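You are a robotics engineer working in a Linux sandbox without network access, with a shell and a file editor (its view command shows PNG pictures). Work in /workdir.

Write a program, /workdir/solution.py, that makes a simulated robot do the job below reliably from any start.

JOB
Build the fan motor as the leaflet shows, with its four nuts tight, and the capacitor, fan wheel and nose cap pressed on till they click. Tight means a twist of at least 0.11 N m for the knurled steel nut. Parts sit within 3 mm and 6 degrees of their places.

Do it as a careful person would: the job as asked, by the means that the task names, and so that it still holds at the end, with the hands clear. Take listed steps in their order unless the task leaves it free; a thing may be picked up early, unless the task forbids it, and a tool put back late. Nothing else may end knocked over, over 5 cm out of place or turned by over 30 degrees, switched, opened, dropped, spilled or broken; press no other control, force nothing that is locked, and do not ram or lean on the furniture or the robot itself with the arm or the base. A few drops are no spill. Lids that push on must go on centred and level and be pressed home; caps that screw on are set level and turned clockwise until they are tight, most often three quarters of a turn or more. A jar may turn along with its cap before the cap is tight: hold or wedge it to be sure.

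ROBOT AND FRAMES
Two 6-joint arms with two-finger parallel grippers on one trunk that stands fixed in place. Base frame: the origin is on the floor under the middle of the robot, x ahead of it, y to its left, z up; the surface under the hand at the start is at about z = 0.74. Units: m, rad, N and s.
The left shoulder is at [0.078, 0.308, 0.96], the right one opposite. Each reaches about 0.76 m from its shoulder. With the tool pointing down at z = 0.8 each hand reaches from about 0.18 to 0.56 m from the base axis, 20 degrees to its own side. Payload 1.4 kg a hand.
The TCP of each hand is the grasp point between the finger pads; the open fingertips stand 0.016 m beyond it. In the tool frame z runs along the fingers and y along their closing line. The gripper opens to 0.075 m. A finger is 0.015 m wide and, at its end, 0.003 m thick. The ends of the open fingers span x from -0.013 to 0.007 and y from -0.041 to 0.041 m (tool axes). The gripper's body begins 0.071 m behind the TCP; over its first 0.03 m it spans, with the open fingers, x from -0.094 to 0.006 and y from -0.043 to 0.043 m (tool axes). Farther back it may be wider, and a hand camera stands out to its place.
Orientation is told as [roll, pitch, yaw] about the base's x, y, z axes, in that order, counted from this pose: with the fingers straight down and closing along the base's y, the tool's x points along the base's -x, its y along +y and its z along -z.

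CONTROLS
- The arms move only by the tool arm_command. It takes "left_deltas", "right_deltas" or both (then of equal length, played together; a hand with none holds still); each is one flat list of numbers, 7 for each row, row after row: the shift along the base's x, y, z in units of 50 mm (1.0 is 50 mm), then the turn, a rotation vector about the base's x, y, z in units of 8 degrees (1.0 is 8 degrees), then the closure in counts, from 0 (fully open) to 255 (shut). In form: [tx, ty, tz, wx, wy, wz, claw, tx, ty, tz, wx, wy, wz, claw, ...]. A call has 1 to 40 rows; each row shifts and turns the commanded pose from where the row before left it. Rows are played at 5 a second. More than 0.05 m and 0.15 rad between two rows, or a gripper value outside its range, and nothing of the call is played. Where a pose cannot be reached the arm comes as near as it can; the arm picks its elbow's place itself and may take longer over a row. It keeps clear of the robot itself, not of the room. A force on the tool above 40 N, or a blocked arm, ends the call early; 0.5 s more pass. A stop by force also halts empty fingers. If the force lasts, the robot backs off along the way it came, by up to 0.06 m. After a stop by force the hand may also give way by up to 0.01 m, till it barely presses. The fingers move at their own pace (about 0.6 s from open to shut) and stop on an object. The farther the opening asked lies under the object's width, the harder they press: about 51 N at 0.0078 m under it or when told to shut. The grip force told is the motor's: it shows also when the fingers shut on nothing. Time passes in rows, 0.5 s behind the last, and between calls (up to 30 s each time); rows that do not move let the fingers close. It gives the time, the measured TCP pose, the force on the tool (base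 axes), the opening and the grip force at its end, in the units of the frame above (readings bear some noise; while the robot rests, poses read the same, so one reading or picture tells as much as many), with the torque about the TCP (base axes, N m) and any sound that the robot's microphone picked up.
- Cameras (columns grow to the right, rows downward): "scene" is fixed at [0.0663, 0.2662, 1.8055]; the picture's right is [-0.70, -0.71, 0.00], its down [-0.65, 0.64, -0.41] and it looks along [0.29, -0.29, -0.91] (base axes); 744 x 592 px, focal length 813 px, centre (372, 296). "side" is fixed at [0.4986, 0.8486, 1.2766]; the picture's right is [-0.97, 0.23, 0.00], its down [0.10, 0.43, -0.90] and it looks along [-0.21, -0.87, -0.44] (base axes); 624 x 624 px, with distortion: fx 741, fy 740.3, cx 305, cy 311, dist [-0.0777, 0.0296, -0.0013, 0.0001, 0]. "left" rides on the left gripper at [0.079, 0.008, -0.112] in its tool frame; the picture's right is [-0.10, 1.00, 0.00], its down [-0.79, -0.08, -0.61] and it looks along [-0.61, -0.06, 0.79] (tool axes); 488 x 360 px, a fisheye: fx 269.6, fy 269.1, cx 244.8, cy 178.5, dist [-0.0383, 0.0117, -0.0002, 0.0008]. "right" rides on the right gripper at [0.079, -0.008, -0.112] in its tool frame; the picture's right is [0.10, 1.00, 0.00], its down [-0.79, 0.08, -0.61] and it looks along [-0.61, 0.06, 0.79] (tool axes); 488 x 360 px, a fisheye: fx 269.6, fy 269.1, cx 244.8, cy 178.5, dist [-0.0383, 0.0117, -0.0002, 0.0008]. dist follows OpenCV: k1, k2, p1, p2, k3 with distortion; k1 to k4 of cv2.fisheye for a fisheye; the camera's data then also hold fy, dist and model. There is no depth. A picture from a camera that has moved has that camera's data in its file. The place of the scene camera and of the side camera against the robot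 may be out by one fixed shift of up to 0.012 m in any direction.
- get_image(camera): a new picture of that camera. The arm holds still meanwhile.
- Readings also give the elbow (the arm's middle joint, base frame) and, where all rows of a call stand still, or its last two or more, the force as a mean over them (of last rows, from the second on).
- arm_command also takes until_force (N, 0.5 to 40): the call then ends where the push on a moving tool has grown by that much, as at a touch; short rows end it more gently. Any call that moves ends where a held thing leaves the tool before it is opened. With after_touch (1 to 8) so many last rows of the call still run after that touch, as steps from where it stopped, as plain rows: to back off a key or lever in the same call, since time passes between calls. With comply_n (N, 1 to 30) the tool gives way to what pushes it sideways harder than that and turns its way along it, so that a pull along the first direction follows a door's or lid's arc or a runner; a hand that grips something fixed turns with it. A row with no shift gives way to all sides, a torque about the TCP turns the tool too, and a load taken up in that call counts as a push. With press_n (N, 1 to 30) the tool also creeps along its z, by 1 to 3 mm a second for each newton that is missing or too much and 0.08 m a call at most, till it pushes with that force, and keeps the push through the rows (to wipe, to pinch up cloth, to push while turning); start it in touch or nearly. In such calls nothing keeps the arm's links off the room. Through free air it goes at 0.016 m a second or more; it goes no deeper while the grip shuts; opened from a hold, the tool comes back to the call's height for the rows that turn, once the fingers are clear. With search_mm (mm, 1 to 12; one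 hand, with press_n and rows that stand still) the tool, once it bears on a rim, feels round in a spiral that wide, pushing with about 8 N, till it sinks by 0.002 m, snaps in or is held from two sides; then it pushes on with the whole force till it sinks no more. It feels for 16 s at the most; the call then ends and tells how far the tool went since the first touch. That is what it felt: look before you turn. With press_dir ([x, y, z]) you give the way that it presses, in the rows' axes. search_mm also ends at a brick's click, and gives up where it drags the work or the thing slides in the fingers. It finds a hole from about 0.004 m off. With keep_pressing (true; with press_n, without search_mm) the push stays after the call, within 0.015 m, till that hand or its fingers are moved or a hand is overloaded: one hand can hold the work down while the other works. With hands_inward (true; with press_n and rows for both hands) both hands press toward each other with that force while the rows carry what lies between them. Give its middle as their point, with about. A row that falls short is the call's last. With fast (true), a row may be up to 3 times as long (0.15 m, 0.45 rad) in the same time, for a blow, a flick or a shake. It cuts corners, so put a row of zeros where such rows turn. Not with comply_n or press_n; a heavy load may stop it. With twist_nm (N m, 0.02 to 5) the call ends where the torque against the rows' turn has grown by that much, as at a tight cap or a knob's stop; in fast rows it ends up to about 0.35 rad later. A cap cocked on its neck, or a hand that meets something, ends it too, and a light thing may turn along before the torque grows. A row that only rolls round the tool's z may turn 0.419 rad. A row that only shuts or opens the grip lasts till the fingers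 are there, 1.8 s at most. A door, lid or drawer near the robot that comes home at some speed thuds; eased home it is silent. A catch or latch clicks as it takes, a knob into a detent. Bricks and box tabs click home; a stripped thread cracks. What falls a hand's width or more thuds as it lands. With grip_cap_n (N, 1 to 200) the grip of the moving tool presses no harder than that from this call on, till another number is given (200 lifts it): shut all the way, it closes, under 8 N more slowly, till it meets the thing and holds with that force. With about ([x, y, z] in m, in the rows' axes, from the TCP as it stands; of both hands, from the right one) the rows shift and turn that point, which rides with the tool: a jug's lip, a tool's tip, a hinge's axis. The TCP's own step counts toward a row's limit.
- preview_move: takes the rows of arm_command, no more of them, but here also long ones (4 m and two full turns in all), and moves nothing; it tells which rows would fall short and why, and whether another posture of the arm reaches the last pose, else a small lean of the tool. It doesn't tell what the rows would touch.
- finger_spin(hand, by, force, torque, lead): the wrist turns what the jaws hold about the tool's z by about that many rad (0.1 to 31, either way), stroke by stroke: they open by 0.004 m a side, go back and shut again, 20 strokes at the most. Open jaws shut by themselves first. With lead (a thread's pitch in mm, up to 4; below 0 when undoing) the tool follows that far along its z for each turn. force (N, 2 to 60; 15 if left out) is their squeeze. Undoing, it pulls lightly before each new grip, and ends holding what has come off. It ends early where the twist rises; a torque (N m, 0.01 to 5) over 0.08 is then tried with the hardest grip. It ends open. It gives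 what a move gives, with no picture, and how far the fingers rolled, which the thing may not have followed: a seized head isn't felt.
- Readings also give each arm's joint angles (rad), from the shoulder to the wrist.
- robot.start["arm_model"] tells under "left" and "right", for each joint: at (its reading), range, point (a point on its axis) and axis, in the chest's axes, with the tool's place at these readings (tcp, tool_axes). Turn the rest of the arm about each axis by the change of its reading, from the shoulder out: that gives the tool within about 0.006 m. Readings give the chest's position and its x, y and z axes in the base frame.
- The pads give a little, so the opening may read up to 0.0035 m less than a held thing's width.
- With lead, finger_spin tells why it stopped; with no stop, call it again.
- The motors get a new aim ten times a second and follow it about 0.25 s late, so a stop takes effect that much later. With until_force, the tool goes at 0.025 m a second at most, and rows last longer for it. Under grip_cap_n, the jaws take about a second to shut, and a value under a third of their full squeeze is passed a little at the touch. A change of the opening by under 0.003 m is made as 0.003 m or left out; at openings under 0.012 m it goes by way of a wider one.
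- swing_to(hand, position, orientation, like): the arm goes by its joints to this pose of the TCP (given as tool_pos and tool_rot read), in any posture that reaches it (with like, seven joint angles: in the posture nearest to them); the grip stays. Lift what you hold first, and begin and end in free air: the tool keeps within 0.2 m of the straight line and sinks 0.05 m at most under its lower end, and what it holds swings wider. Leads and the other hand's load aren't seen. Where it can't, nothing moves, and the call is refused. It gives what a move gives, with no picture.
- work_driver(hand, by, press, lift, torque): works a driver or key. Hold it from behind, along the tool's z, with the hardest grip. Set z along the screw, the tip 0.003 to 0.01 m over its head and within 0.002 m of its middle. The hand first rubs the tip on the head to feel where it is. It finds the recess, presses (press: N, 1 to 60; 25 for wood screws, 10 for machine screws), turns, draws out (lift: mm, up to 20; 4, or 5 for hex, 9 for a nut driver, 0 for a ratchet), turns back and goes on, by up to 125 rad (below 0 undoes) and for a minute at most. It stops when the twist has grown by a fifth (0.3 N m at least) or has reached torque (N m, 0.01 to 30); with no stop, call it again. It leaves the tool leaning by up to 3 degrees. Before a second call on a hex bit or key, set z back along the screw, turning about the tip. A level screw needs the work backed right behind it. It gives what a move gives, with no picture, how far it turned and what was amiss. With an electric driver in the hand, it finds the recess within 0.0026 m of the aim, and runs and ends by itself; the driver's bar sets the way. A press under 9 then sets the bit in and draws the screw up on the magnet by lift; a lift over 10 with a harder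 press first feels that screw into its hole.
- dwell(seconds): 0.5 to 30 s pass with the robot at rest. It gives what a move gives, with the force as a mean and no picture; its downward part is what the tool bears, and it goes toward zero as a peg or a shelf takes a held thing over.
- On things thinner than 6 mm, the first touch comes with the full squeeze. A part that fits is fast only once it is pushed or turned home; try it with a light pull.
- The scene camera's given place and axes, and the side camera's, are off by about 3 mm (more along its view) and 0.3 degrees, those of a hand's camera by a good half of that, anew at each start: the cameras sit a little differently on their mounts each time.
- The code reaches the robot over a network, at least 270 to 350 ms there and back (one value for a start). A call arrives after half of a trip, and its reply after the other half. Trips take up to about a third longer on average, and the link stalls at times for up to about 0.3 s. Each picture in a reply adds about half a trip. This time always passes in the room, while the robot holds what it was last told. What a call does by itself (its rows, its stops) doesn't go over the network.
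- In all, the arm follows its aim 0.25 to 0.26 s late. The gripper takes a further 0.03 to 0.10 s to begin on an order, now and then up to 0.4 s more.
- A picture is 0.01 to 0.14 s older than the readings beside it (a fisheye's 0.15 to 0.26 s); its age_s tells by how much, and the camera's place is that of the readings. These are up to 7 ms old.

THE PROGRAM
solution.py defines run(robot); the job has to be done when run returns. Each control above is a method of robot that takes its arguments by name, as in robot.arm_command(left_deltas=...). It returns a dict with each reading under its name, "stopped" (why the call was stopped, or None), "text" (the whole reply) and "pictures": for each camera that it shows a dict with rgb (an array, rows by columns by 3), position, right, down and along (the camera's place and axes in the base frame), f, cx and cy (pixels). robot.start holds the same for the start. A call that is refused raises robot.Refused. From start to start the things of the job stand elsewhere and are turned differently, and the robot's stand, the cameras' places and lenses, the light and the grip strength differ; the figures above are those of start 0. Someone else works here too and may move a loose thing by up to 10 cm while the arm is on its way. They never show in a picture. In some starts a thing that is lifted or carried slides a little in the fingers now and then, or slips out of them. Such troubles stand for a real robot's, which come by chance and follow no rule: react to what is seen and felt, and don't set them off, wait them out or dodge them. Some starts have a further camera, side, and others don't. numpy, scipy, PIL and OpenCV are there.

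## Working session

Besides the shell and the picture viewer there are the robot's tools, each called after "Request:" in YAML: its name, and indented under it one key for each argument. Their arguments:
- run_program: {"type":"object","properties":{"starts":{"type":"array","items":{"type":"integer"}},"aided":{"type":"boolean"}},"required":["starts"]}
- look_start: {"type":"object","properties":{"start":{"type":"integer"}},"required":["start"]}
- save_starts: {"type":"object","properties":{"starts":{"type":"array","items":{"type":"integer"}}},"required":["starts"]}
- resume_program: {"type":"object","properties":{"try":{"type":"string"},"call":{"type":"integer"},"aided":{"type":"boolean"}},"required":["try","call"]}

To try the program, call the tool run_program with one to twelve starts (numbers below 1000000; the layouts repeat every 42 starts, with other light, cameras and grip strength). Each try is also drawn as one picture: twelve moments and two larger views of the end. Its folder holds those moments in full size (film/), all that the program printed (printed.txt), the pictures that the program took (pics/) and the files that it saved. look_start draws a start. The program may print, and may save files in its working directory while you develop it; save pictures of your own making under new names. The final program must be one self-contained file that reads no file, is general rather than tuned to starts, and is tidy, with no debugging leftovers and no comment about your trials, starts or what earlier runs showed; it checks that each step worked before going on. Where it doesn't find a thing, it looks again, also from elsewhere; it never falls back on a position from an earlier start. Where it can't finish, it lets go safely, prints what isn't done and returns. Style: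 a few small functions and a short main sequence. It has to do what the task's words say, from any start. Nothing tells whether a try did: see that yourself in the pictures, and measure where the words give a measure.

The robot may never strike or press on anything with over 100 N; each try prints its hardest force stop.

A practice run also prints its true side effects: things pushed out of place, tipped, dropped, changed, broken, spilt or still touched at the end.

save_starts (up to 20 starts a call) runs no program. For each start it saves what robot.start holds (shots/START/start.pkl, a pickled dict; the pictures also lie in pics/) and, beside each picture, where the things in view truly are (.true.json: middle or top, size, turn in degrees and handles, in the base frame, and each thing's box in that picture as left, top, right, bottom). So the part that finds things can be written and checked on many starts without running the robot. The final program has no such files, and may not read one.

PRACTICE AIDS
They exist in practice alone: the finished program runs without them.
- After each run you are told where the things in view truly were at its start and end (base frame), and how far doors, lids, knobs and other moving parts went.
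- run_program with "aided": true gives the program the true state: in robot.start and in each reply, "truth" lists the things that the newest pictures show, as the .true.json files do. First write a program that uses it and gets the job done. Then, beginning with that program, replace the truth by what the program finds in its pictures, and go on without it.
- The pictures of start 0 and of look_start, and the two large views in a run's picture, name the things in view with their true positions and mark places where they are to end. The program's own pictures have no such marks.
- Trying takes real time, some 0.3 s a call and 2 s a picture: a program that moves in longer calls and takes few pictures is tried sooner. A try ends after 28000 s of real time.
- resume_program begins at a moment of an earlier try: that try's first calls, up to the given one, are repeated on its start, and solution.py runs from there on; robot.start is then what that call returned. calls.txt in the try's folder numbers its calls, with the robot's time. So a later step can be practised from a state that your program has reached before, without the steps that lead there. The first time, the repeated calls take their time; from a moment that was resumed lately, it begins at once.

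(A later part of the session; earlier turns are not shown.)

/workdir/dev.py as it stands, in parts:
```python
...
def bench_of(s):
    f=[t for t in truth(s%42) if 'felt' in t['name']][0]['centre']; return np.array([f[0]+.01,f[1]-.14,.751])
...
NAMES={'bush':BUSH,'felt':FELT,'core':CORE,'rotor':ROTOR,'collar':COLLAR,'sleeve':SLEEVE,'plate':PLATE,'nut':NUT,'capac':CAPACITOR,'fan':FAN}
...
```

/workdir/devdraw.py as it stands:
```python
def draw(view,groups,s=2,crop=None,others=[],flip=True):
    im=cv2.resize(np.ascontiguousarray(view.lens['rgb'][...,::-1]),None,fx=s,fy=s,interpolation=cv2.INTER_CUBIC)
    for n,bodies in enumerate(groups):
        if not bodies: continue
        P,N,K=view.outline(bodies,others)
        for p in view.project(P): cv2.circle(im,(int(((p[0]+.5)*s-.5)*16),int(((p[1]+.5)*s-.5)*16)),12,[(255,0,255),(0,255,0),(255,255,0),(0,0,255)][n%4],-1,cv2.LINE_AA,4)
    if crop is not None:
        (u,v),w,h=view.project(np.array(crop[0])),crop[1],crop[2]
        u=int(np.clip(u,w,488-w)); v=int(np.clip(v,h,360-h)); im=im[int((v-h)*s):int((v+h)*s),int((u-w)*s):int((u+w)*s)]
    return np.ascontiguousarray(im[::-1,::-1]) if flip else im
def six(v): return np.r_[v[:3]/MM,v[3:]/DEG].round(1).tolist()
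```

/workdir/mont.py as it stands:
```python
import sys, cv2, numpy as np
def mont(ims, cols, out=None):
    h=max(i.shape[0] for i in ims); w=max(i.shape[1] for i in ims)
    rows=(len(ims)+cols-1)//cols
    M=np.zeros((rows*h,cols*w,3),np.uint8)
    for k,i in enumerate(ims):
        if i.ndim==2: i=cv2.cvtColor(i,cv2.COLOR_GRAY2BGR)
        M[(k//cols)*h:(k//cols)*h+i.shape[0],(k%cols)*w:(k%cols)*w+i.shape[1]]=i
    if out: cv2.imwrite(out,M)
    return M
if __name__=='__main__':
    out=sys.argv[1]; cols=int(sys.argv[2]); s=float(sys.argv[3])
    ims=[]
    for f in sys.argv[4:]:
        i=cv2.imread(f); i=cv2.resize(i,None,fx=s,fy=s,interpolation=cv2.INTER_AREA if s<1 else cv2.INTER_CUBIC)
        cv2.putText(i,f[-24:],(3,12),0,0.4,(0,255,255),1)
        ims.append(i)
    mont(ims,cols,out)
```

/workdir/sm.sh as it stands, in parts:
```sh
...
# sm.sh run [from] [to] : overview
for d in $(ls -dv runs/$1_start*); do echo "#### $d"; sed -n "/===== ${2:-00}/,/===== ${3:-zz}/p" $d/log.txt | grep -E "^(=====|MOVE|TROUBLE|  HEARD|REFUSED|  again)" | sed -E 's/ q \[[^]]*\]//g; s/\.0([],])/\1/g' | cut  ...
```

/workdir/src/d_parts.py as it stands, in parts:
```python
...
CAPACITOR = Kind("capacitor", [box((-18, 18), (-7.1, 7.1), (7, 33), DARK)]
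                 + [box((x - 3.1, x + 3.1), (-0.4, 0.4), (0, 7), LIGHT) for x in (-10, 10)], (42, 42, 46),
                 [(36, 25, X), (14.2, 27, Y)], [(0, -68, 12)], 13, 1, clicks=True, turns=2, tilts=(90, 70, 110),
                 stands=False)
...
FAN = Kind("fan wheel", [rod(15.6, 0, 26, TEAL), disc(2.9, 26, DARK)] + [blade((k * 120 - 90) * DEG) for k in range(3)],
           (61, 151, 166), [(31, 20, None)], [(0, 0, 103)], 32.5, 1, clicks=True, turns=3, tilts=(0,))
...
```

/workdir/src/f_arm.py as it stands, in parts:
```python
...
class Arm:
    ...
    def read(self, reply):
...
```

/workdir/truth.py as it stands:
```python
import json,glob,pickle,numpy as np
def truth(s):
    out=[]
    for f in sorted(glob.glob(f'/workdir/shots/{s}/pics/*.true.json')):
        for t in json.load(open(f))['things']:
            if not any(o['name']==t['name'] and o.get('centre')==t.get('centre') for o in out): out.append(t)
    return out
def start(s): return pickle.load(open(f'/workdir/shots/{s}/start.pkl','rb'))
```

```bash
cd /workdir && for s in 0 1 2 3 4 8 9 12; do echo -n "$s: "; awk '/^=====/{if(n)printf "%s:%d/%d ",n,h,r; n=$2;h=0;r=0} /^  hover/{h++} /rubbed/{r++} END{printf "%s:%d/%d\n",n,h,r}' runs/032_start$s/log.txt; done; for s in 2 ; do sed -n '/===== 01/,/===== 02/p' runs/032_start$s/log.txt | grep -v "look q\|motor q\|cross\|watch" | cut -c1-200; done
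```

```text
0: 00bush:1/0 01capacitor:1/0 02ring:1/0 03core:1/0 04rotor:1/0 05collar:1/0 06sleeve:1/0 07sleeve:1/0 08sleeve:1/0 09sleeve:1/0 10plate:1/0 11nut:1/1 12nut:1/1 13nut:1/1
1: 00bush:1/0 01capacitor:1/1 02ring:1/0 03core:0/0
2: 00bush:1/0 01capacitor:8/8 02ring:1/0 03core:1/0 04rotor:1/0 05collar:1/0 06sleeve:1/0 07sleeve:1/0 08sleeve:1/1 09sleeve:1/0 10plate:1/1 11nut:1/1 12nut:1/1
3: 00bush:1/0 01capacitor:1/1 02ring:1/0 03core:1/0 04rotor:1/1 05collar:1/4 06sleeve:1/0 07sleeve:1/0 08sleeve:1/1 09sleeve:2/1 10plate:3/2 11nut:1/1 12nut:2/2
4: 00bush:1/0 01capacitor:1/0 02ring:1/0 03core:1/0 04rotor:1/0 05collar:1/3 06sleeve:2/1 07sleeve:1/1 08sleeve:1/1 09sleeve:1/0 10plate:1/3 11nut:1/1 12nut:1/1
8: 00bush:1/0 01capacitor:4/4 02ring:1/0 03core:0/0
9: 00bush:1/0 01capacitor:1/0 02ring:1/0 03core:0/0
12: 00bush:2/1 01capacitor:1/0 02ring:1/0 03core:0/0
===== 01capacitor
MOVE hand 10.7 capacitor at [-189.0, 9.0, 7.0] tilt 90 yaw 99 left head 9 lean -5 q [-0.8, 0.9, -0.2, 0.9, -0.1, -1.0] -> left head -75 lean 85 q [-0.4, 0.4, 1.0, -1.3, -0.9, 0.2] capacitor at [-114.0
  refit capacitor q 0.53 n 90 [-0.5, -0.0, 0.1, -0.5, 0.1, -0.7]
  refit capacitor q 0.50 n 100 [0.2, -0.1, 0.0, -0.3, -0.0, 0.0]
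  gap 36.2 force 50.6
  refit capacitor q 0.41 n 109 [0.2, 0.1, 1.1, -0.2, 0.5, -0.2]
  hold off plan [0.0, 0.2, -0.9, 0.1, 0.6, 0.2]
MOVE seat 6.7 capacitor at [-116.0, 60.0, 149.0] tilt 2 yaw 13 right head 13 lean 20 q [0.8, 0.5, -0.1, 0.9, -0.1, 0.5] -> right head 0 lean 17 q [0.4, 0.7, -0.1, 0.6, -0.1, 0.4] 
  refit capacitor q 0.73 n 43 [-1.9, 3.2, 2.3, -0.4, 0.2, 2.4]
  refit capacitor q 0.69 n 43 [0.0, 0.1, -0.4, -0.7, -0.1, -0.4]
  gap 13.9 force 50.8
  refit capacitor q 0.74 n 55 [0.4, -0.1, -0.3, -0.7, 1.9, -0.2]
  hold off plan [0.5, -0.3, 1.3, 0.2, 1.9, 0.2]
  hover [0. 0.] [0.1, -0.3, 16.3, -0.1, -0.1, 0.1]
  sink to 8.0 [-0.1, -0.2, 7.7, -0.1, 0.1, 0.1] [0.2 0.2 1.7]
  sink to 1.7 [-0.4, -0.4, 5.7, -0.1, -0.0, 0.1] [ 1.3  1.8 11.9]
  rubbed      [-0.3, -0.8, 5.6, 0.0, 0.3, 0.2] [ 0.9  1.8 11.4]
  press 2 [-0.6, -0.6, 4.8, -0.1, 0.2, 0.2] [-0.5  0.3 15.6] False
  press 4 [-0.8, -0.5, 4.1, -0.2, 0.1, 0.2] [-1.5  0.  18.7] False
  press 6 [-0.7, -0.7, 3.4, -0.2, 0.1, 0.2] [-3.  -0.6 21.5] False
  press 8 [-0.9, -0.9, 2.7, -0.3, -0.0, 0.2] [-3.3 -1.4 25.1] False
  hover [0. 0.] [0.3, -0.0, 8.8, -0.1, 0.1, -0.1]
  sink to 1.0 [-0.3, 0.0, 5.8, -0.1, 0.2, -0.1] [ 2.4  1.2 12.1]
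  rubbed      [-0.4, -0.1, 5.5, 0.1, -0.0, -0.0] [ 1.5  0.3 12. ]
  press 2 [-0.5, -0.2, 4.6, 0.1, -0.0, 0.1] [-4.1  0.1 14.3] False
  press 4 [-0.6, -0.7, 3.8, 0.0, -0.0, 0.1] [-3.4  0.3 19.5] False
  press 6 [-0.8, -0.6, 3.4, -0.1, -0.0, 0.0] [-3.6 -0.5 21.2] False
  press 8 [-0.7, -0.5, 3.0, -0.1, -0.0, 0.0] [-4.5 -0.2 23.2] False
  hover [0.9 0. ] [-0.2, -0.2, 9.2, 0.2, 0.1, -0.1]
  sink to 1.0 [-0.5, -0.3, 6.2, 0.1, -0.0, 0.4] [ 1.   0.9 13.2]
  rubbed      [-0.2, 0.1, 6.4, 0.1, -0.0, 0.4] [ 0.4  1.1 11.3]
  press 2 [-0.5, 0.1, 5.3, 0.1, -0.0, 0.4] [-0.9  1.4 17.7] False
  press 4 [-0.6, 0.3, 5.0, 0.1, -0.2, 0.4] [-2.7  0.  18.7] False
  press 6 [-0.6, -0.2, 4.3, -0.1, -0.2, 0.4] [-3.9 -0.9 20.8] False
  press 8 [-0.6, -0.5, 3.6, -0.1, -0.2, 0.4] [-4.5 -1.6 24.9] False
  hover [-0.9  0. ] [0.0, -0.1, 9.1, -0.0, 0.0, 0.2]
  sink to 1.0 [0.1, -0.5, 5.0, -0.0, -0.1, 0.0] [ 2.   1.3 12.1]
  rubbed      [0.3, -0.8, 5.0, -0.2, 0.1, -0.2] [ 1.1  0.2 11.3]
  press 2 [0.1, -0.8, 4.5, -0.0, -0.1, -0.1] [-6.8 -3.3 14.9] False
  press 4 [-0.0, -0.9, 4.1, -0.0, 0.0, -0.1] [-3.3 -1.1 17.6] False
  press 6 [-0.3, -0.4, 3.5, -0.0, 0.0, -0.1] [-2.9 -1.4 21.7] False
  press 8 [-0.3, -0.5, 3.0, -0.2, 0.0, -0.1] [-2.8 -1.6 24.7] False
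  hover [0.  0.8] [0.4, -0.5, 9.2, 0.1, -0.0, -0.1]
  sink to 1.0 [-0.1, -0.6, 5.7, -0.1, -0.0, -0.1] [ 1.8  1.3 11.2]
  rubbed      [-0.3, -0.8, 5.3, -0.2, 0.1, -0.2] [-0.4  0.5 13.6]
  press 2 [-0.9, -0.5, 4.7, -0.2, 0.1, -0.1] [ 0.4  0.1 15.7] False
  press 4 [-0.5, -1.1, 4.2, -0.2, -0.0, -0.2] [-1.4 -0.1 18.9] False
  press 6 [-0.7, -0.9, 3.4, -0.3, 0.1, -0.1] [-6.1 -1.9 21.2] False
  press 8 [-0.9, -0.8, 3.0, -0.3, 0.1, -0.1] [-3.6 -1.6 25. ] False
  hover [ 0.  -0.8] [-0.4, -0.1, 9.6, -0.2, -0.1, -0.1]
  sink to 1.0 [-0.3, -0.2, 5.3, -0.0, -0.0, -0.2] [-7.1 -1.2  9.5]
  rubbed      [-0.8, 0.6, 5.2, 0.2, 0.3, -0.1] [ 0.6  0.7 11.4]
  press 2 [-0.5, -0.2, 4.1, 0.2, 0.2, -0.2] [-1.1  1.4 14.6] False
  press 4 [-0.7, -0.3, 3.6, 0.3, 0.0, -0.1] [ 0.   1.  18.6] False
  press 6 [-1.1, -0.4, 3.0, 0.3, 0.0, -0.1] [-6.1 -1.7 21.3] False
  press 8 [-1.1, -0.4, 2.7, 0.3, -0.1, -0.1] [-3.  -0.7 23.2] False
  hover [1.8 0. ] [-0.0, -0.1, 8.8, 0.2, -0.2, -0.1]
  sink to 1.0 [-0.1, -0.2, 6.1, -0.2, -0.2, -0.1] [-6.4 -2.8 12.2]
  rubbed      [0.3, -0.1, 6.2, -0.2, -0.1, 0.4] [ 0.6 -0.4 13.5]
  press 2 [0.4, -0.3, 5.4, -0.2, -0.2, 0.4] [-0.9  0.2 16.3] False
  press 4 [0.5, -0.5, 4.9, -0.2, -0.1, 0.3] [-7.9 -2.6 19.6] False
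  press 6 [0.1, -0.3, 4.4, -0.3, -0.1, 0.4] [-3.2 -1.2 22.3] False
  hover [-1.8  0. ] [-0.5, 0.4, 9.3, -0.3, 0.1, 0.3]
  sink to 1.0 [0.8, -0.7, 4.4, -0.0, -0.4, -0.1] [ 1.7  1.2 10.1]
  rubbed      [0.5, -0.1, 3.2, 0.3, -0.2, -0.4] [3.6 1.4 7.5]
  press 2 [0.2, 0.0, 1.9, 0.3, -0.2, -0.4] [ 1.   1.1 11.4] False
  press 4 [0.1, 0.3, 0.5, 0.4, -0.3, -0.4] [-1.1 -0.6 10.8] False
  HEARD snap call 170
  press 6 [0.3, 0.3, -1.0, 0.4, -0.3, -0.4] [-1.9 -1.  13.3] True
  seated q 0.81 n 36 [-0.0, 0.0, 0.2, -0.2, 0.0, -0.6]
CHECKPOINT 01capacitor call 174 t 336.8 real 600 cpu 65
===== 02ring
```

```bash
cd /workdir && for s in 0 1 3 4 8 9 12; do echo "## $s"; sed -n '/===== 01/,/===== 02/p' runs/032_start$s/log.txt | grep  "hover\|sink\|rubbed\|press\|seated\|MOVE seat" | cut -c1-170; done; grep -h "seated" runs/032_start[0234]/log.txt | head -0
```

```text
## 0
MOVE seat 2.6 capacitor at [-67.0, 10.0, 148.0] tilt 3 yaw -15 right head -15 lean 20 q [0.8, 0.5, -0.2, 1.0, -0.3, 1.1] -> right head 0 lean 16 q [0.6, 0.7, 0.1, 0.6, -0
  hover [0. 0.] [0.2, -0.4, 16.1, -0.2, -0.0, 0.1]
  sink to 8.0 [-0.5, 0.1, 8.1, -0.2, -0.0, 0.1] [-0.4 -0.2  1.9]
  sink to 2.1 [1.1, -0.4, 3.6, 0.0, -0.3, 0.1] [2.5 2.6 5.7]
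  sink to 1.0 [0.8, -0.2, 3.3, 0.0, -0.3, 0.1] [0.3 0.6 6.2]
  press 2 [0.7, 0.2, 2.3, 0.0, -0.3, 0.1] [-1.1 -0.5  8.2] False
  press 4 [0.4, 0.4, 1.2, 0.0, -0.3, 0.2] [-2.  -0.7 10.8] False
  press 6 [0.6, 0.9, -0.8, 0.1, -0.4, 0.2] [-0.2 -0.6 11.7] False
  press 8 [0.9, 0.2, -2.1, 0.1, -0.5, 0.1] [ 1.9  0.8 12.9] True
  seated q 0.87 n 35 [-0.0, 0.1, 0.2, 0.1, -0.1, -0.3]
## 1
MOVE seat 2.9 capacitor at [-14.0, 109.0, 147.0] tilt 3 yaw -15 right head -14 lean 20 q [0.8, 0.5, -0.2, 1.0, -0.3, 1.0] -> right head 0 lean 16 q [0.4, 0.4, 0.5, 0.4, -
  hover [0. 0.] [-0.1, 0.1, 15.3, 0.1, 0.1, -0.1]
  sink to 8.0 [-0.0, 0.7, 9.3, 0.1, 0.2, 0.1] [-0.4 -0.6  2.4]
  sink to 3.0 [-0.2, -0.4, 5.1, 0.1, 0.2, -0.1] [-0.5 -0.3  5.6]
  sink to 1.0 [-0.5, 0.2, 4.4, 0.1, 0.2, -0.1] [-3.1 -0.5  9.8]
  rubbed      [0.8, 0.2, 2.5, 0.1, -0.0, -0.5] [1.7 0.2 6.8]
  press 2 [0.8, 0.4, 1.1, 0.1, -0.1, -0.5] [-0.6 -0.4 10.3] False
  press 4 [0.7, 0.6, -0.2, 0.1, -0.1, -0.5] [-0.7 -1.8 13.8] False
  press 6 [0.8, 0.4, -2.8, 0.1, -0.2, -0.5] [-2.1 -1.2 13.3] True
  seated q 0.84 n 37 [-0.0, 0.1, -0.2, -0.1, -0.0, -0.4]
## 3
MOVE seat 3.2 capacitor at [-166.0, 8.0, 149.0] tilt 3 yaw -15 right head -15 lean 20 q [0.8, 0.5, -0.2, 1.0, -0.3, 1.1] -> right head 0 lean 16 q [0.4, 1.0, -0.6, 0.9, -
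  hover [0. 0.] [0.3, 0.9, 18.3, 0.2, -0.4, -0.1]
  sink to 8.0 [0.3, -0.2, 7.7, -0.2, 0.1, 0.1] [-0.2  0.7  2.7]
  sink to 1.7 [-0.7, 0.5, 5.0, -0.2, -0.0, 0.2] [-2.4 -1.4  5.7]
  rubbed      [0.6, 1.2, 3.5, 0.3, 0.1, 0.2] [6.  3.8 4.7]
  sink to 1.0 [0.5, 1.1, 3.2, 0.3, 0.0, 0.2] [6.3 2.4 6.3]
  press 2 [0.7, 0.8, 1.9, 0.3, 0.0, -0.1] [-10.3  -5.5   6.3] False
  press 4 [0.7, 0.8, 1.4, 0.3, 0.1, -0.1] [-2.2 -1.8  7.7] False
  press 6 [1.2, 0.3, -0.1, 0.3, 0.1, -0.2] [ 1.5  1.3 10.6] False
  press 8 [1.1, 0.3, -0.9, 0.3, 0.1, -0.1] [ 0.4  0.3 12.6] False
  press 10 [1.1, 0.5, -2.6, 0.3, 0.1, -0.1] [-1.8 -0.1 11.6] False
  press 12 [1.3, 0.4, -3.9, 0.3, 0.1, -0.1] [-0.5 -0.1 12.8] True
  seated q 0.85 n 35 [-0.0, 0.1, 0.1, 0.2, 0.0, -0.1]
## 4
MOVE seat 1.2 capacitor at [-40.0, -155.0, 21.0] tilt 1 yaw -1 right head -1 lean 20 q [0.3, 0.5, 0.4, 0.2, -0.1, 0.3] -> right head 0 lean 20 q [0.4, 0.7, 0.1, 0.4, -0.2
  hover [0. 0.] [0.6, -1.4, 16.2, 0.1, -0.1, -0.2]
  sink to 8.0 [-0.1, -0.3, 7.4, 0.0, -0.1, -0.1] [ 0.2 -1.2  2.8]
  sink to 1.4 [0.3, -0.3, 4.0, 0.0, -0.1, -0.2] [-3.1 -1.8  6.6]
  sink to 1.0 [0.3, 0.2, 3.9, -0.1, -0.2, -0.0] [-0.5 -0.7  8.2]
  press 2 [0.2, 0.3, 2.8, -0.1, -0.2, -0.2] [-2.  -1.3 11.4] False
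  press 4 [0.2, -0.0, 2.0, -0.1, -0.2, -0.2] [-3.6 -1.8 14.1] False
  press 6 [0.2, -0.1, 0.0, -0.1, -0.1, -0.3] [-2.  -1.2 13.9] False
  press 8 [0.3, 0.5, -2.3, -0.1, -0.4, -0.4] [-2.1 -1.6 12.8] True
  seated q 0.78 n 35 [-0.0, 0.1, 0.0, -0.0, -0.0, -0.3]
## 8
MOVE seat 3.6 capacitor at [-115.0, 109.0, 148.0] tilt 3 yaw -14 right head -14 lean 25 q [0.9, 0.5, -0.1, 0.9, -0.4, 1.1] -> right head 0 lean 21 q [0.3, 0.6, 0.2, 0.4, 
  hover [0. 0.] [-0.5, 0.4, 16.1, 0.0, 0.1, 0.1]
  sink to 8.0 [-0.5, 0.1, 7.6, -0.0, 0.2, 0.1] [-0.8 -0.7  1.8]
  sink to 1.6 [-0.4, -0.4, 5.2, -0.1, -0.0, 0.1] [-0.3  1.1 11.7]
  rubbed      [-0.5, -0.0, 5.3, 0.2, -0.0, 0.1] [-0.3 -0.2 11.1]
  press 2 [-0.7, -0.4, 4.1, 0.0, -0.0, 0.0] [-2.1  0.3 17. ] False
  press 4 [-0.9, -0.8, 3.4, -0.1, -0.2, -0.0] [-3.7 -0.5 20.2] False
  press 6 [-0.6, -0.7, 2.7, -0.1, -0.2, -0.0] [-9.6 -2.4 22.5] False
  hover [0. 0.] [0.7, 0.1, 8.9, 0.0, -0.2, -0.2]
  sink to 1.0 [-0.4, -0.1, 5.2, -0.1, 0.1, -0.0] [-2.5  0.2 13.6]
  rubbed      [-0.7, 0.2, 5.0, 0.1, 0.1, 0.1] [-0.5  0.  14.7]
  press 2 [-0.9, -0.3, 4.0, 0.1, 0.1, 0.0] [-3.8 -0.4 18.1] False
  press 4 [-1.2, -0.1, 3.6, -0.0, 0.2, 0.1] [-5.7 -0.7 20.1] False
  press 6 [-1.1, -0.7, 3.0, -0.1, 0.2, 0.0] [-6.4 -0.3 23.1] False
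  hover [0.9 0. ] [0.1, -0.4, 8.4, -0.1, 0.1, 0.1]
  sink to 1.0 [-0.6, -0.6, 5.6, -0.1, 0.0, -0.1] [-1.3  0.  15.5]
  rubbed      [-0.9, -0.1, 5.3, 0.1, 0.1, 0.1] [-2.1  1.  15. ]
  press 2 [-1.3, 0.2, 4.5, 0.1, 0.0, -0.0] [-2.4  0.1 19.1] False
  press 4 [-1.3, -0.1, 3.7, -0.0, 0.1, -0.1] [-7.7 -0.7 20.5] False
  press 6 [-1.4, -0.3, 3.1, -0.2, 0.1, -0.1] [-6.3 -0.5 26.2] False
  hover [-0.9  0. ] [0.2, -0.3, 8.7, 0.0, -0.1, -0.0]
  sink to 1.0 [0.1, 0.1, 4.5, 0.0, -0.2, -0.0] [-1.9  0.5 12.3]
  rubbed      [-0.2, 0.3, 4.3, 0.1, 0.2, 0.0] [-1.8  0.2 14.2]
  press 2 [-0.3, -0.5, 2.0, 0.2, -0.1, -0.1] [-3.1  0.8 11.8] False
  press 4 [-0.5, -0.1, 0.8, 0.1, -0.0, -0.3] [-3.3 -1.8 14.3] False
  press 6 [-0.3, 0.0, -1.5, 0.2, -0.2, -0.2] [-2.2 -0.7 13.9] True
  seated q 0.83 n 36 [-0.0, 0.0, 0.1, 0.0, -0.1, -0.4]
## 9
MOVE seat 3.4 capacitor at [-226.0, 59.0, 146.0] tilt 3 yaw -30 right head -30 lean 20 q [0.9, 0.4, -0.0, 1.1, -0.3, 1.4] -> right head 0 lean 16 q [0.3, 1.0, -0.5, 0.8, 
  hover [0. 0.] [0.0, -0.3, 16.5, -0.1, -0.1, -0.4]
  sink to 8.0 [0.4, -0.4, 8.5, 0.2, -0.0, 0.1] [-1.2  0.   1. ]
  sink to 2.5 [0.4, -0.4, 4.5, 0.2, -0.0, 0.1] [-0.7 -0.1  5.9]
  sink to 1.0 [0.4, -0.1, 3.9, 0.2, -0.1, 0.1] [0.1 0.2 4.9]
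  press 2 [0.1, 0.2, 3.0, 0.2, -0.1, 0.1] [0.3 0.  9.8] False
  press 4 [0.1, -0.1, 2.0, 0.2, -0.1, -0.1] [ 1.   0.9 10.9] False
  press 6 [0.1, -0.1, 1.3, 0.2, -0.1, -0.1] [-1.3  0.1 12.2] False
  press 8 [-0.0, 0.2, 0.3, 0.2, -0.1, -0.1] [-2.5 -0.7 13. ] False
  press 10 [0.3, -0.1, -2.6, 0.2, -0.1, -0.1] [-1.9 -0.9 12.3] True
  seated q 0.84 n 35 [-0.0, 0.2, -0.1, -0.1, -0.0, -0.2]
## 12
MOVE seat 1.1 capacitor at [-40.0, -155.0, 22.0] tilt 0 yaw 0 right head 0 lean 20 q [0.2, 0.7, 0.1, 0.4, -0.1, 0.2] -> right head 0 lean 20 q [0.4, 0.9, -0.3, 0.6, -0.1,
  hover [0. 0.] [0.0, -0.2, 14.4, 0.1, -0.1, 0.1]
  sink to 8.0 [-0.8, -0.4, 7.5, 0.2, -0.2, 0.1] [1.6 0.1 1.8]
  sink to 1.5 [-0.9, 0.1, 3.9, 0.0, -0.5, -0.1] [ 0.6 -0.9  6. ]
  sink to 1.0 [-0.7, -0.1, 3.6, 0.0, -0.5, -0.1] [-5.3 -2.8  4.3]
  press 2 [-0.4, 0.1, 2.3, -0.1, -0.5, -0.1] [-6.4 -2.9  8.6] False
  press 4 [-0.5, -0.1, 1.0, -0.1, -0.5, -0.1] [-1.3 -1.2 10. ] False
  press 6 [-0.4, -0.8, 0.1, -0.1, -0.4, -0.2] [-4.9 -2.2 11.8] False
  press 8 [-0.1, -0.7, -2.5, -0.1, -0.4, -0.2] [-1.5 -0.9 10.8] True
  seated q 0.89 n 35 [-0.0, 0.0, -0.1, 0.0, -0.0, -0.4]
```

```bash
cd /workdir
cat t30.py t17.py; ls v/*.pkl | head -50 | tr '\n' ' '; grep -h "seated" runs/032_start*/log.txt | wc -l; for k in bush capacitor ring core rotor collar sleeve plate; do echo $k; for s in 0 1 2 3 4 8 9 12; do awk -v k=$k '/^=====/{on=($2~k)} on&&/seated/{print $3,$5,$6,$7,$8,$9,$10,$11}' runs/032_start$s/log.txt; done | tr '\n' ';' | sed 's/, /,/g'; echo; done
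```

```text
exec(open('dev.py').read())
if __name__=='__main__':
  only=sys.argv[2].split(',') if len(sys.argv)>2 else None
  for s in eval(sys.argv[1]):
    cell=fake(s); print('=== layout',s,s%42,bench_of(s).round(3)); log=print
    for kind in STEPS:
      for seat in kind.seats:
        part=[p for p in cell.loose() if p.kind is kind][0]
        if not only or any(o in kind.name for o in only):
          for k in range(4):
            t=time.time(); P=Planner(cell,part,seat)
            try: m=P.next_move()
            except Trouble as e: print('TROUBLE',e,pose_txt(part),'%.1fs'%(time.time()-t)); break
            print('%4.1fs '%(time.time()-t),end=''); log_move(part,m)
            part.pose=m.goal
            if m.way=='mat':
                tl=np.arccos(np.clip(m.goal[2,2],-1,1))/DEG
                if tl<30: part.pose=frame(m.goal[:3,3]*(1,1,0))@(frame(turn=rotvec(m.goal)) if tl<1 else np.eye(4))
                elif abs(tl-90)>1: part.pose=resting(kind,part.middle*(1,1,0),90,np.arctan2(m.goal[1,0],m.goal[0,0])/DEG)
            if m.way=='hand':
                m=P.to_seat(part.pose,arms=[cell.other(m.arm)],beside=moved(inv(m.hold),hand(m.width)+[(CAMERA,np.eye(4))])); print('      ',end=''); log_move(part,m)
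            if m.way=='seat' or m.arm is None: break
        part.seat=seat
        if kind is NUT and not only:
            t=time.time(); arm,arc=widest_arc(cell,part); print('  arc',len(arc),tool_txt(arm,arc[0]),tool_txt(arm,arc[-1]),'%.1fs'%(time.time()-t))
exec(open('dev.py').read())
for run,s in (CASES[int(sys.argv[1])::2] if len(sys.argv)==2 else [c for c in CASES if str(c[1]) in sys.argv[2:]]):
    vs,known=case(run,s); t=time.time(); P=seek_all(vs,[k for k in STEPS for _ in k.seats],known)
    pickle.dump([(p.kind.name,p.pose) for p in P],open(f'v/found{s}.pkl','wb'))
    print(s,judge(s,P),'| t',round(time.time()-t),flush=True)
v/found0.pkl v/found1.pkl v/found10.pkl v/found11.pkl v/found12.pkl v/found13.pkl v/found2.pkl v/found3.pkl v/found30.pkl v/found4.pkl v/found45.pkl v/found48.pkl v/found49.pkl v/found5.pkl v/found57.pkl v/found58.pkl v/found60.pkl v/found61.pkl v/found67.pkl v/found70.pkl v/found73.pkl v/found78.pkl v/found8.pkl v/found83.pkl v/found9.pkl 120
bush
0.54 20 [0.0,0.0,-0.4,-0.1,-0.2,-0.0];0.57 21 [0.2,-0.1,-0.4,0.2,0.0,0.0];0.62 21 [0.0,-0.0,-0.3,0.1,-0.1,-0.0];0.56 24 [-0.1,-0.0,-0.4,-0.3,-0.2,0.0];0.58 16 [-0.1,0.1,-0.3,-0.0,-0.0,-0.0];0.55 23 [0.0,-0.0,-0.3,-0.0,0.1,0.0];0.55 22 [0.1,-0.1,-0.7,0.2,-0.0,0.0];0.52 24 [-0.1,-0.0,-0.3,-0.2,-0.2,-0.0];
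capacitor
0.87 35 [-0.0,0.1,0.2,0.1,-0.1,-0.3];0.84 37 [-0.0,0.1,-0.2,-0.1,-0.0,-0.4];0.81 36 [-0.0,0.0,0.2,-0.2,0.0,-0.6];0.85 35 [-0.0,0.1,0.1,0.2,0.0,-0.1];0.78 35 [-0.0,0.1,0.0,-0.0,-0.0,-0.3];0.83 36 [-0.0,0.0,0.1,0.0,-0.1,-0.4];0.84 35 [-0.0,0.2,-0.1,-0.1,-0.0,-0.2];0.89 35 [-0.0,0.0,-0.1,0.0,-0.0,-0.4];
ring
0.67 89 [-0.2,-0.2,1.3,0.3,-0.3,-0.0];0.70 91 [-0.4,0.2,0.3,-0.2,-0.5,0.0];0.67 58 [0.1,0.1,0.2,0.3,0.0,0.0];0.65 60 [-0.4,-0.3,-0.4,-0.3,-0.7,0.0];0.61 62 [0.1,0.1,-0.2,-0.2,-0.2,-0.1];0.67 85 [0.1,-0.4,0.7,0.3,0.2,0.0];0.65 62 [0.1,0.2,-0.3,-0.5,-0.4,-0.0];0.67 59 [0.1,0.1,-0.1,0.1,-0.4,0.0];
core
0.63 341 [-0.5,0.1,0.1,-0.4,0.0,-0.0];0.63 300 [-0.6,0.3,-0.1,-0.1,-0.1,0.2];0.66 277 [-0.1,0.2,0.0,-0.1,-0.0,0.1];0.63 300 [-0.3,0.4,-0.1,-0.2,0.2,0.2];
rotor
0.61 76 [0.3,0.3,0.1,-0.5,-0.2,0.0];0.69 78 [0.1,-0.2,-0.3,0.4,-0.1,-0.0];0.66 80 [-0.2,-0.2,-0.7,0.2,-0.4,0.0];0.64 74 [0.2,-0.4,-0.4,0.3,-0.0,-0.0];
collar
0.29 20 [0.2,0.1,-0.4,-0.1,0.1,0.0];0.31 18 [-0.1,0.0,0.1,-0.0,-0.1,0.0];0.18 18 [-0.0,-0.0,0.2,-0.0,0.0,0.0];0.30 19 [-0.1,-0.2,0.5,0.1,-0.0,-0.0];
sleeve
0.46 11 [-0.1,-0.1,-0.1,0.0,-0.0,0.0];0.28 23 [-0.1,-0.1,-0.4,0.0,-0.1,0.0];0.58 15 [0.0,-0.0,0.2,0.0,0.0,-0.0];0.30 33 [-0.1,0.4,0.1,-0.1,-0.0,0.0];0.60 26 [0.1,0.1,0.1,0.2,-0.0,0.0];0.31 34 [0.0,-0.1,1.0,-0.1,-0.1,0.0];0.46 35 [-0.0,-0.0,0.4,-0.0,-0.3,-0.0];0.41 34 [0.3,0.5,0.3,0.0,-0.0,0.0];0.50 21 [0.1,-0.1,-0.8,0.0,0.0,0.0];0.28 34 [0.0,-0.0,0.2,-0.1,-0.0,-0.0];0.44 32 [-0.1,-0.1,0.0,0.1,-0.3,0.0];0.45 25 [0.1,0.2,-0.4,-0.1,0.0,0.0];0.54 25 [-0.2,-0.2,0.2,0.0,-0.0,-0.0];0.24 31 [-0.1,-0.1,1.0,-0.1,0.1,0.0];0.33 12 [0.3,-0.3,-1.1,0.2,0.1,0.0];0.35 31 [0.1,0.1,1.1,-0.1,-0.0,-0.0];
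plate
0.42 275 [0.0,0.1,0.1,-0.2,-0.1,-0.3];0.47 257 [0.1,-0.3,-0.3,0.7,-0.0,0.2];0.51 276 [-0.2,0.1,0.0,0.4,-0.2,0.5];0.40 261 [0.1,-0.5,0.8,0.2,-2.3,0.3];
```

```bash
cd /workdir && export OMP_NUM_THREADS=1 OPENBLAS_NUM_THREADS=1; (timeout 570 python3 t30.py "[49,57,58,60,61,67,6]" capac,rotor,nut,nose,fan > o1.txt 2>&1 &) ; timeout 570 python3 t30.py "[30,70,73,78,32,35,40]" capac,rotor,nut,nose,fan > o2.txt 2>&1; sleep 5; cat o1.txt o2.txt | sed -E 's/ q \[[^]]*\]//g; s/\.0([],])/\1/g' | awk '!/MOVE seat [0-7]\.[0-9] /' | cut -c1-200
```

```text
=== layout 49 7 [ 0.389 -0.11   0.751]
12.9s MOVE mat 18.6 capacitor at [-194, 5, 7] tilt 91 yaw -106 left head -16 lean -15 -> left head -45 lean -16 capacitor at [-90, 160, 7] tilt 90 yaw -135
 0.8s MOVE hand 8.8 capacitor at [-90, 160, 7] tilt 90 yaw -135 left head -45 lean 20 -> left head 60 lean -70 capacitor at [-76, 109, 150] tilt 2 yaw -29
 9.0s MOVE mat 18.9 nut at [-189, -401, -4] tilt 90 yaw -87 right head 2 lean 35 -> right head -29 lean -35 nut at [-150, -160, 9] tilt 19 yaw -120
=== layout 57 15 [ 0.489 -0.11   0.751]
 6.9s MOVE mat 18.1 nut at [-210, -389, -3] tilt 90 yaw -82 right head 7 lean 35 -> right head -29 lean -35 nut at [-150, -160, 9] tilt 19 yaw -120
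=== layout 58 16 [ 0.389 -0.06   0.751]
13.4s MOVE mat 29.6 capacitor at [-207, 129, 2] tilt 67 yaw 91 left head 1 lean -10 -> left head 90 lean -32 capacitor at [10, 280, 7] tilt 90 yaw 180
12.5s MOVE hand 16.3 capacitor at [10, 280, 7] tilt 90 yaw 180 left head -90 lean 9 -> left head 75 lean -81 capacitor at [-13, 60, 151] tilt 26 yaw -14
TROUBLE no hand can take the nut to its place nut at [-204, -361, -3] tilt 0 yaw 0 37.8s
=== layout 60 18 [ 0.389 -0.06   0.751]
13.8s MOVE mat 30.4 capacitor at [-203, -5, 3] tilt 54 yaw 89 right head 0 lean 5 -> right head 90 lean -30 capacitor at [-150, -80, 7] tilt 90 yaw 180
12.4s MOVE hand 16.5 capacitor at [-150, -80, 7] tilt 90 yaw 180 left head -90 lean 9 -> left head 75 lean -81 capacitor at [-13, 60, 151] tilt 26 yaw -14
Traceback (most recent call last):
  File "/workdir/t30.py", line 8, in <module>
    part=[p for p in cell.loose() if p.kind is kind][0]
         ~~~~~~~~~~~~~~~~~~~~~~~~~~~~~~~~~~~~~~~~~~~^^^
IndexError: list index out of range
=== layout 30 30 [ 0.389 -0.06   0.751]
 9.8s MOVE mat 20.4 nut at [-186, -401, -3] tilt 90 yaw 94 right head 4 lean -20 -> right head 15 lean 50 nut at [50, -160, 9] tilt 20 yaw 105
 7.6s MOVE mat 19.7 nut at [-69, -439, -4] tilt 89 yaw -115 right head -25 lean 35 -> right head -29 lean -34 nut at [-150, -160, 9] tilt 19 yaw -120
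TROUBLE no hand can take the nut to its place nut at [-222, -33, -6] tilt 179 yaw 0 24.7s
=== layout 70 28 [ 0.539 -0.11   0.751]
 2.4s MOVE hand 15.3 capacitor at [-208, -73, 2] tilt 65 yaw 90 left head 0 lean 25 -> left head 0 lean 90 capacitor at [-170, 117, 147] tilt 2 yaw 90
 4.2s MOVE seat 8.1 nut at [-170, -158, 8] tilt 0 yaw 0 left head -75 lean 40 -> left head -15 lean 39 
=== layout 73 31 [ 0.539 -0.11   0.751]
 3.3s MOVE mat 16.8 capacitor at [-178, -122, 7] tilt 89 yaw 57 right head -32 lean -20 -> right head 89 lean -20 capacitor at [-150, 0, 7] tilt 90 yaw 180
 0.2s MOVE hand 7.7 capacitor at [-150, 0, 7] tilt 90 yaw 180 left head -90 lean 25 -> left head 75 lean -65 capacitor at [-165, 111, 147] tilt 2 yaw -14
 8.7s MOVE mat 29.3 nut at [-214, -301, -3] tilt 90 yaw -87 right head 2 lean 20 -> right head 0 lean 19 nut at [50, -160, 8] tilt 90 yaw -90
 1.7s MOVE mat 21.1 nut at [50, -160, 8] tilt 90 yaw -90 right head 0 lean 40 -> right head -30 lean -29 nut at [-150, -80, 9] tilt 19 yaw -120
 0.5s MOVE seat 8.0 nut at [-148, -81, 8] tilt 0 yaw 0 left head -59 lean 39 -> left head -14 lean 39 
 6.2s MOVE mat 18.3 nut at [-188, -400, -4] tilt 89 yaw -173 right head -83 lean 35 -> right head -59 lean -34 nut at [-150, -160, 9] tilt 19 yaw -149
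=== layout 78 36 [ 0.539 -0.11   0.751]
 2.2s MOVE hand 15.5 capacitor at [-206, -56, 2] tilt 120 yaw -88 left head -178 lean -35 -> left head -14 lean 85 capacitor at [-169, 117, 147] tilt 2 yaw 75
14.6s MOVE mat 16.0 nut at [-98, -435, -3] tilt 0 yaw 0 right head -44 lean 20 -> right head 44 lean 19 nut at [-90, 140, 8] tilt 0 yaw 90
14.9s MOVE mat 36.2 nut at [-193, -434, -5] tilt 179 yaw 0 right head -90 lean -30 -> right head -45 lean 39 nut at [-150, -160, 9] tilt 110 yaw 45
 7.2s MOVE mat 18.0 nut at [-150, -160, 8] tilt 90 yaw 45 right head -45 lean -35 -> right head 0 lean 34 nut at [50, -160, 9] tilt 19 yaw 90
=== layout 32 32 [ 0.439 -0.11   0.751]
 9.8s MOVE mat 21.9 capacitor at [-176, 13, 7] tilt 90 yaw 44 right head 134 lean 5 -> right head 0 lean 5 capacitor at [-70, 180, 7] tilt 90 yaw -90
 0.6s MOVE hand 7.9 capacitor at [-70, 180, 7] tilt 90 yaw -90 left head 0 lean 20 -> left head 75 lean -70 capacitor at [-65, 110, 149] tilt 2 yaw -14
TROUBLE no hand can take the nut to its place nut at [-203, -391, -4] tilt 90 yaw 57 16.5s
TROUBLE no hand can take the nut to its place nut at [-92, -421, -4] tilt 90 yaw 131 16.6s
=== layout 35 35 [ 0.489 -0.06   0.751]
13.0s MOVE mat 28.8 nut at [-214, -349, -4] tilt 90 yaw 121 right head 31 lean 20 -> right head 0 lean 20 nut at [-150, -160, 8] tilt 90 yaw 90
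 6.2s MOVE mat 18.6 nut at [-150, -160, 8] tilt 90 yaw 90 right head 0 lean -30 -> right head 15 lean 39 nut at [50, -160, 9] tilt 20 yaw 105
=== layout 40 40 [ 0.439 -0.11   0.751]
 8.1s MOVE mat 19.2 capacitor at [-207, 2, 3] tilt 113 yaw -90 right head 0 lean 4 -> right head -45 lean -18 capacitor at [-110, -40, 7] tilt 90 yaw -135
 0.6s MOVE hand 8.4 capacitor at [-110, -40, 7] tilt 90 yaw -135 left head -45 lean 25 -> left head 60 lean -65 capacitor at [-126, 109, 149] tilt 2 yaw -29
```

```bash
cd /workdir && cat > t41.py <<'E'
exec(open('dev.py').read())
for s in range(60):
    out=[]
    T=truth(s); B=bench_of(s)
    for t in T:
        k=[k for n,k in NAMES.items() if n in t['name']][0]; p=(np.array(t['centre'])-B)*1000
        edge=min(p[0]+194.5,114.2-p[0],p[1]+408,389-p[1])
        if k is not CAPACITOR and (t['tilt']>4 or edge<k.radius*1000*.8 and k is not FAN) or k is CAPACITOR and 10<t['tilt'] and abs(t['tilt']-90)>3:
            out.append('%s(%.0f,%.0f,%.0f) t%d y%d e%.0f'%(k.name.split()[-1][:4],*p,t['tilt'],t['yaw'],edge))
    if out or len(T)!=16: print(s,'Bx %.2f'%B[0],len(T),' | '.join(out))
E
python3 t41.py; python3 -c "
from truth import *
print(truth(7))" | cut -c1-1500
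```

```text
0 Bx 0.44 16 whee(16,-322,19) t5 y81 e86
1 Bx 0.39 16 slee(-184,387,9) t0 y-148 e2 | nut(-205,-234,-4) t0 y32 e-11
2 Bx 0.49 16 nut(-90,-405,7) t0 y58 e3
3 Bx 0.54 16 nut(-55,-429,-4) t0 y-90 e-21
4 Bx 0.49 16 nut(-194,-128,7) t0 y-33 e0
6 Bx 0.44 16 nut(-173,-430,-4) t0 y164 e-22 | nut(-114,-405,7) t0 y-122 e3 | capa(-202,-130,5) t113 y180 e-8 | whee(-11,-423,11) t9 y-87 e-15
7 Bx 0.39 16 nut(-222,-198,-4) t180 y-156 e-28
8 Bx 0.49 16 nut(-191,-33,7) t0 y-10 e4 | nut(-209,-352,-4) t0 y-168 e-14 | nut(-109,-404,7) t0 y4 e4
10 Bx 0.54 16 core(86,257,18) t0 y151 e28 | nut(-5,-424,-4) t0 y152 e-16
11 Bx 0.49 16 slee(-99,385,9) t0 y-43 e4 | nut(-190,68,7) t0 y89 e4 | whee(7,-339,17) t5 y91 e69
12 Bx 0.54 16 nut(-189,-81,7) t0 y51 e5 | nut(-189,-224,7) t0 y-62 e5
13 Bx 0.54 16 nut(-203,-33,-4) t0 y96 e-8 | nut(-53,-427,-4) t0 y138 e-19 | nut(-161,-425,-4) t0 y-147 e-17
15 Bx 0.49 16 nut(-210,-390,-4) t90 y-86 e-15 | nut(-157,-436,-4) t0 y63 e-28
16 Bx 0.39 16 core(77,211,18) t0 y-71 e37 | nut(-205,-363,-4) t0 y-133 e-11 | capa(-206,128,3) t116 y180 e-12
17 Bx 0.54 16 nut(-193,-140,7) t0 y111 e1
18 Bx 0.39 16 roto(27,203,17) t90 y-118 e87 | nut(-172,-405,7) t0 y-129 e3 | nut(-133,-424,-4) t90 y177 e-16 | capa(-201,-5,5) t127 y-180 e-6
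19 Bx 0.54 16 nut(-205,-257,-4) t90 y-90 e-11 | whee(-12,-409,13) t8 y71 e-1
20 Bx 0.44 16 nut(-140,-405,7) t0 y-106 e3
21 Bx 0.54 16 core(-168,270,18) t0 y-38 e26 | slee(-161,386,9) t0 y-2 e3
22 Bx 0.49 16 nut(-107,-442,-4) t0 y-122 e-34
23 Bx 0.49 16 nut(-189,93,7) t0 y-9 e6 | nut(-206,-417,-4) t0 y68 e-12 | whee(27,-344,17) t7 y4 e64
25 Bx 0.54 16 nut(-205,-357,-4) t0 y140 e-11 | nut(-71,-424,-4) t90 y2 e-16
26 Bx 0.54 16 nut(-193,-42,7) t0 y-79 e1
27 Bx 0.54 16 core(82,177,18) t0 y93 e32 | nut(-204,62,-4) t0 y74 e-10
28 Bx 0.54 16 nut(-77,-428,-4) t0 y-160 e-20 | capa(-211,-72,0) t64 y-180 e-17 | whee(42,-315,17) t5 y-180 e72
29 Bx 0.54 16 slee(-192,364,9) t0 y113 e2 | nut(-193,46,7) t0 y-8 e1
30 Bx 0.39 16 nut(-223,-33,-4) t180 y26 e-28 | nut(-221,-205,-4) t180 y-85 e-26 | nut(-68,-441,-4) t90 y-122 e-33
31 Bx 0.54 16 nut(-204,36,-4) t90 y-91 e-10 | nut(-213,-303,-4) t90 y-88 e-19 | whee(1,-360,15) t5 y82 e48
32 Bx 0.44 16 nut(-204,-390,-4) t90 y86 e-10 | nut(-93,-422,-4) t90 y-3 e-14
33 Bx 0.39 16 nut(-194,-266,7) t0 y-118 e0 | nut(-144,-433,-4) t0 y76 e-25
34 Bx 0.44 16 nut(-190,-123,7) t0 y-154 e4 | nut(-153,-422,-4) t0 y145 e-14
35 Bx 0.49 16 nut(-215,-350,-4) t90 y100 e-20 | nut(-23,-425,-4) t0 y-8 e-17
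36 Bx 0.54 16 nut(-221,68,-4) t180 y161 e-27 | nut(-193,-437,-4) t180 y27 e-29 | nut(-98,-437,-4) t0 y-59 e-29 | capa(-204,-56,4) t119 y-179 e-10
37 Bx 0.44 16 nut(-65,-438,-4) t0 y-170 e-30
38 Bx 0.44 16 nut(-194,-157,7) t0 y153 e0 | whee(10,-338,18) t5 y-89 e70
40 Bx 0.44 16 slee(-142,400,-2) t0 y-33 e-11 | nut(-74,-404,7) t0 y47 e4 | capa(-204,2,4) t113 y-180 e-10
41 Bx 0.39 16 nut(-194,-97,7) t0 y-134 e0 | nut(-130,-406,7) t0 y-67 e2
42 Bx 0.44 16 whee(16,-322,19) t5 y81 e86
43 Bx 0.39 16 slee(-184,387,9) t0 y-148 e2 | nut(-205,-234,-4) t0 y32 e-11
44 Bx 0.49 16 nut(-90,-405,7) t0 y58 e3
45 Bx 0.54 16 nut(-55,-429,-4) t0 y-90 e-21
46 Bx 0.49 16 nut(-194,-128,7) t0 y-33 e0
48 Bx 0.44 16 nut(-173,-430,-4) t0 y164 e-22 | nut(-114,-405,7) t0 y-122 e3 | capa(-202,-130,5) t113 y-180 e-8 | whee(-10,-423,11) t9 y-87 e-15
49 Bx 0.39 16 nut(-222,-198,-4) t180 y-156 e-28
50 Bx 0.49 16 nut(-191,-33,7) t0 y-10 e4 | nut(-209,-352,-4) t0 y-168 e-14 | nut(-109,-404,7) t0 y4 e4
52 Bx 0.54 16 core(86,257,18) t0 y151 e28 | nut(-5,-424,-4) t0 y151 e-16
53 Bx 0.49 16 slee(-99,385,9) t0 y-43 e4 | nut(-190,68,7) t0 y89 e4 | whee(7,-339,17) t5 y91 e69
54 Bx 0.54 16 nut(-189,-81,7) t0 y51 e5 | nut(-189,-224,7) t0 y-62 e5
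55 Bx 0.54 16 nut(-203,-33,-4) t0 y96 e-8 | nut(-53,-427,-4) t0 y138 e-19 | nut(-161,-425,-4) t0 y-147 e-17
57 Bx 0.49 16 nut(-210,-390,-4) t90 y-86 e-15 | nut(-157,-436,-4) t0 y63 e-28
58 Bx 0.39 16 core(77,211,18) t0 y-71 e37 | nut(-205,-363,-4) t0 y-133 e-11 | capa(-206,128,3) t116 y180 e-12
59 Bx 0.54 16 nut(-193,-140,7) t0 y111 e1
[{'name': 'bronze bush', 'centre': [0.481, -0.122, 0.759], 'size': [0.016, 0.016, 0.016], 'yaw': -102.0, 'tilt': 0, 'foot_top_z': [0.751, 0.767]}, {'name': 'oil felt ring', 'centre': [0.379, 0.03, 0.762], 'size': [0.031, 0.031, 0.006], 'yaw': -90.0, 'tilt': 0, 'foot_top_z': [0.759, 0.765], 'box': [253, 121, 276, 143]}, {'name': 'wound motor core', 'centre': [0.457, 0.095, 0.769], 'size': [0.076, 0.058, 0.036], 'yaw': -169.0, 'tilt': 0, 'foot_top_z': [0.751, 0.787], 'box': [285, 151, 316, 201]}, {'name': 'motor rotor', 'centre': [0.369, 0.142, 0.813], 'size': [0.034, 0.034, 0.124], 'yaw': -7.0, 'tilt': 0, 'foot_top_z': [0.751, 0.875], 'box': [334, 114, 376, 175]}, {'name': 'red shaft collar', 'centre': [0.462, -0.006, 0.757], 'size': [0.015, 0.015, 0.013], 'yaw': 69.0, 'tilt': 0, 'foot_top_z': [0.751, 0.764], 'box': [239, 172, 249, 185]}, {'name': 'black stud sleeve', 'centre': [0.35, 0.196, 0.76], 'size': [0.012, 0.012, 0.018], 'yaw': 119.0, 'tilt': 0, 'foot_top_z': [0.751, 0.769], 'box': [373, 101, 385, 116]}, {'name': 'black stud sleeve', 'centre': [0.485, 0.169, 0.76], 'size': [0.012, 0.012, 0.018], 'yaw': -94.0, 'tilt': 0, 'foot_top_z': [0.751, 0.769]}, {'name': 'black stud sleeve', 'centre': [0.268, 0.109, 0.76], 'size': [0.012, 0.012, 0.018], 'yaw': 125.0, 'tilt': 0, 'foot_top_z': [0.751, 0.769], 'box': [316, 45, 331, 58]}, {'name': 'black stud sleeve', 'centre': [0.271, -0.178, 0.76], 'size': [0.012, 0.012, 0.018], 'yaw': -18.0, 'tilt':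 0, 'foot_top_z': [0.751, 0.769],
```

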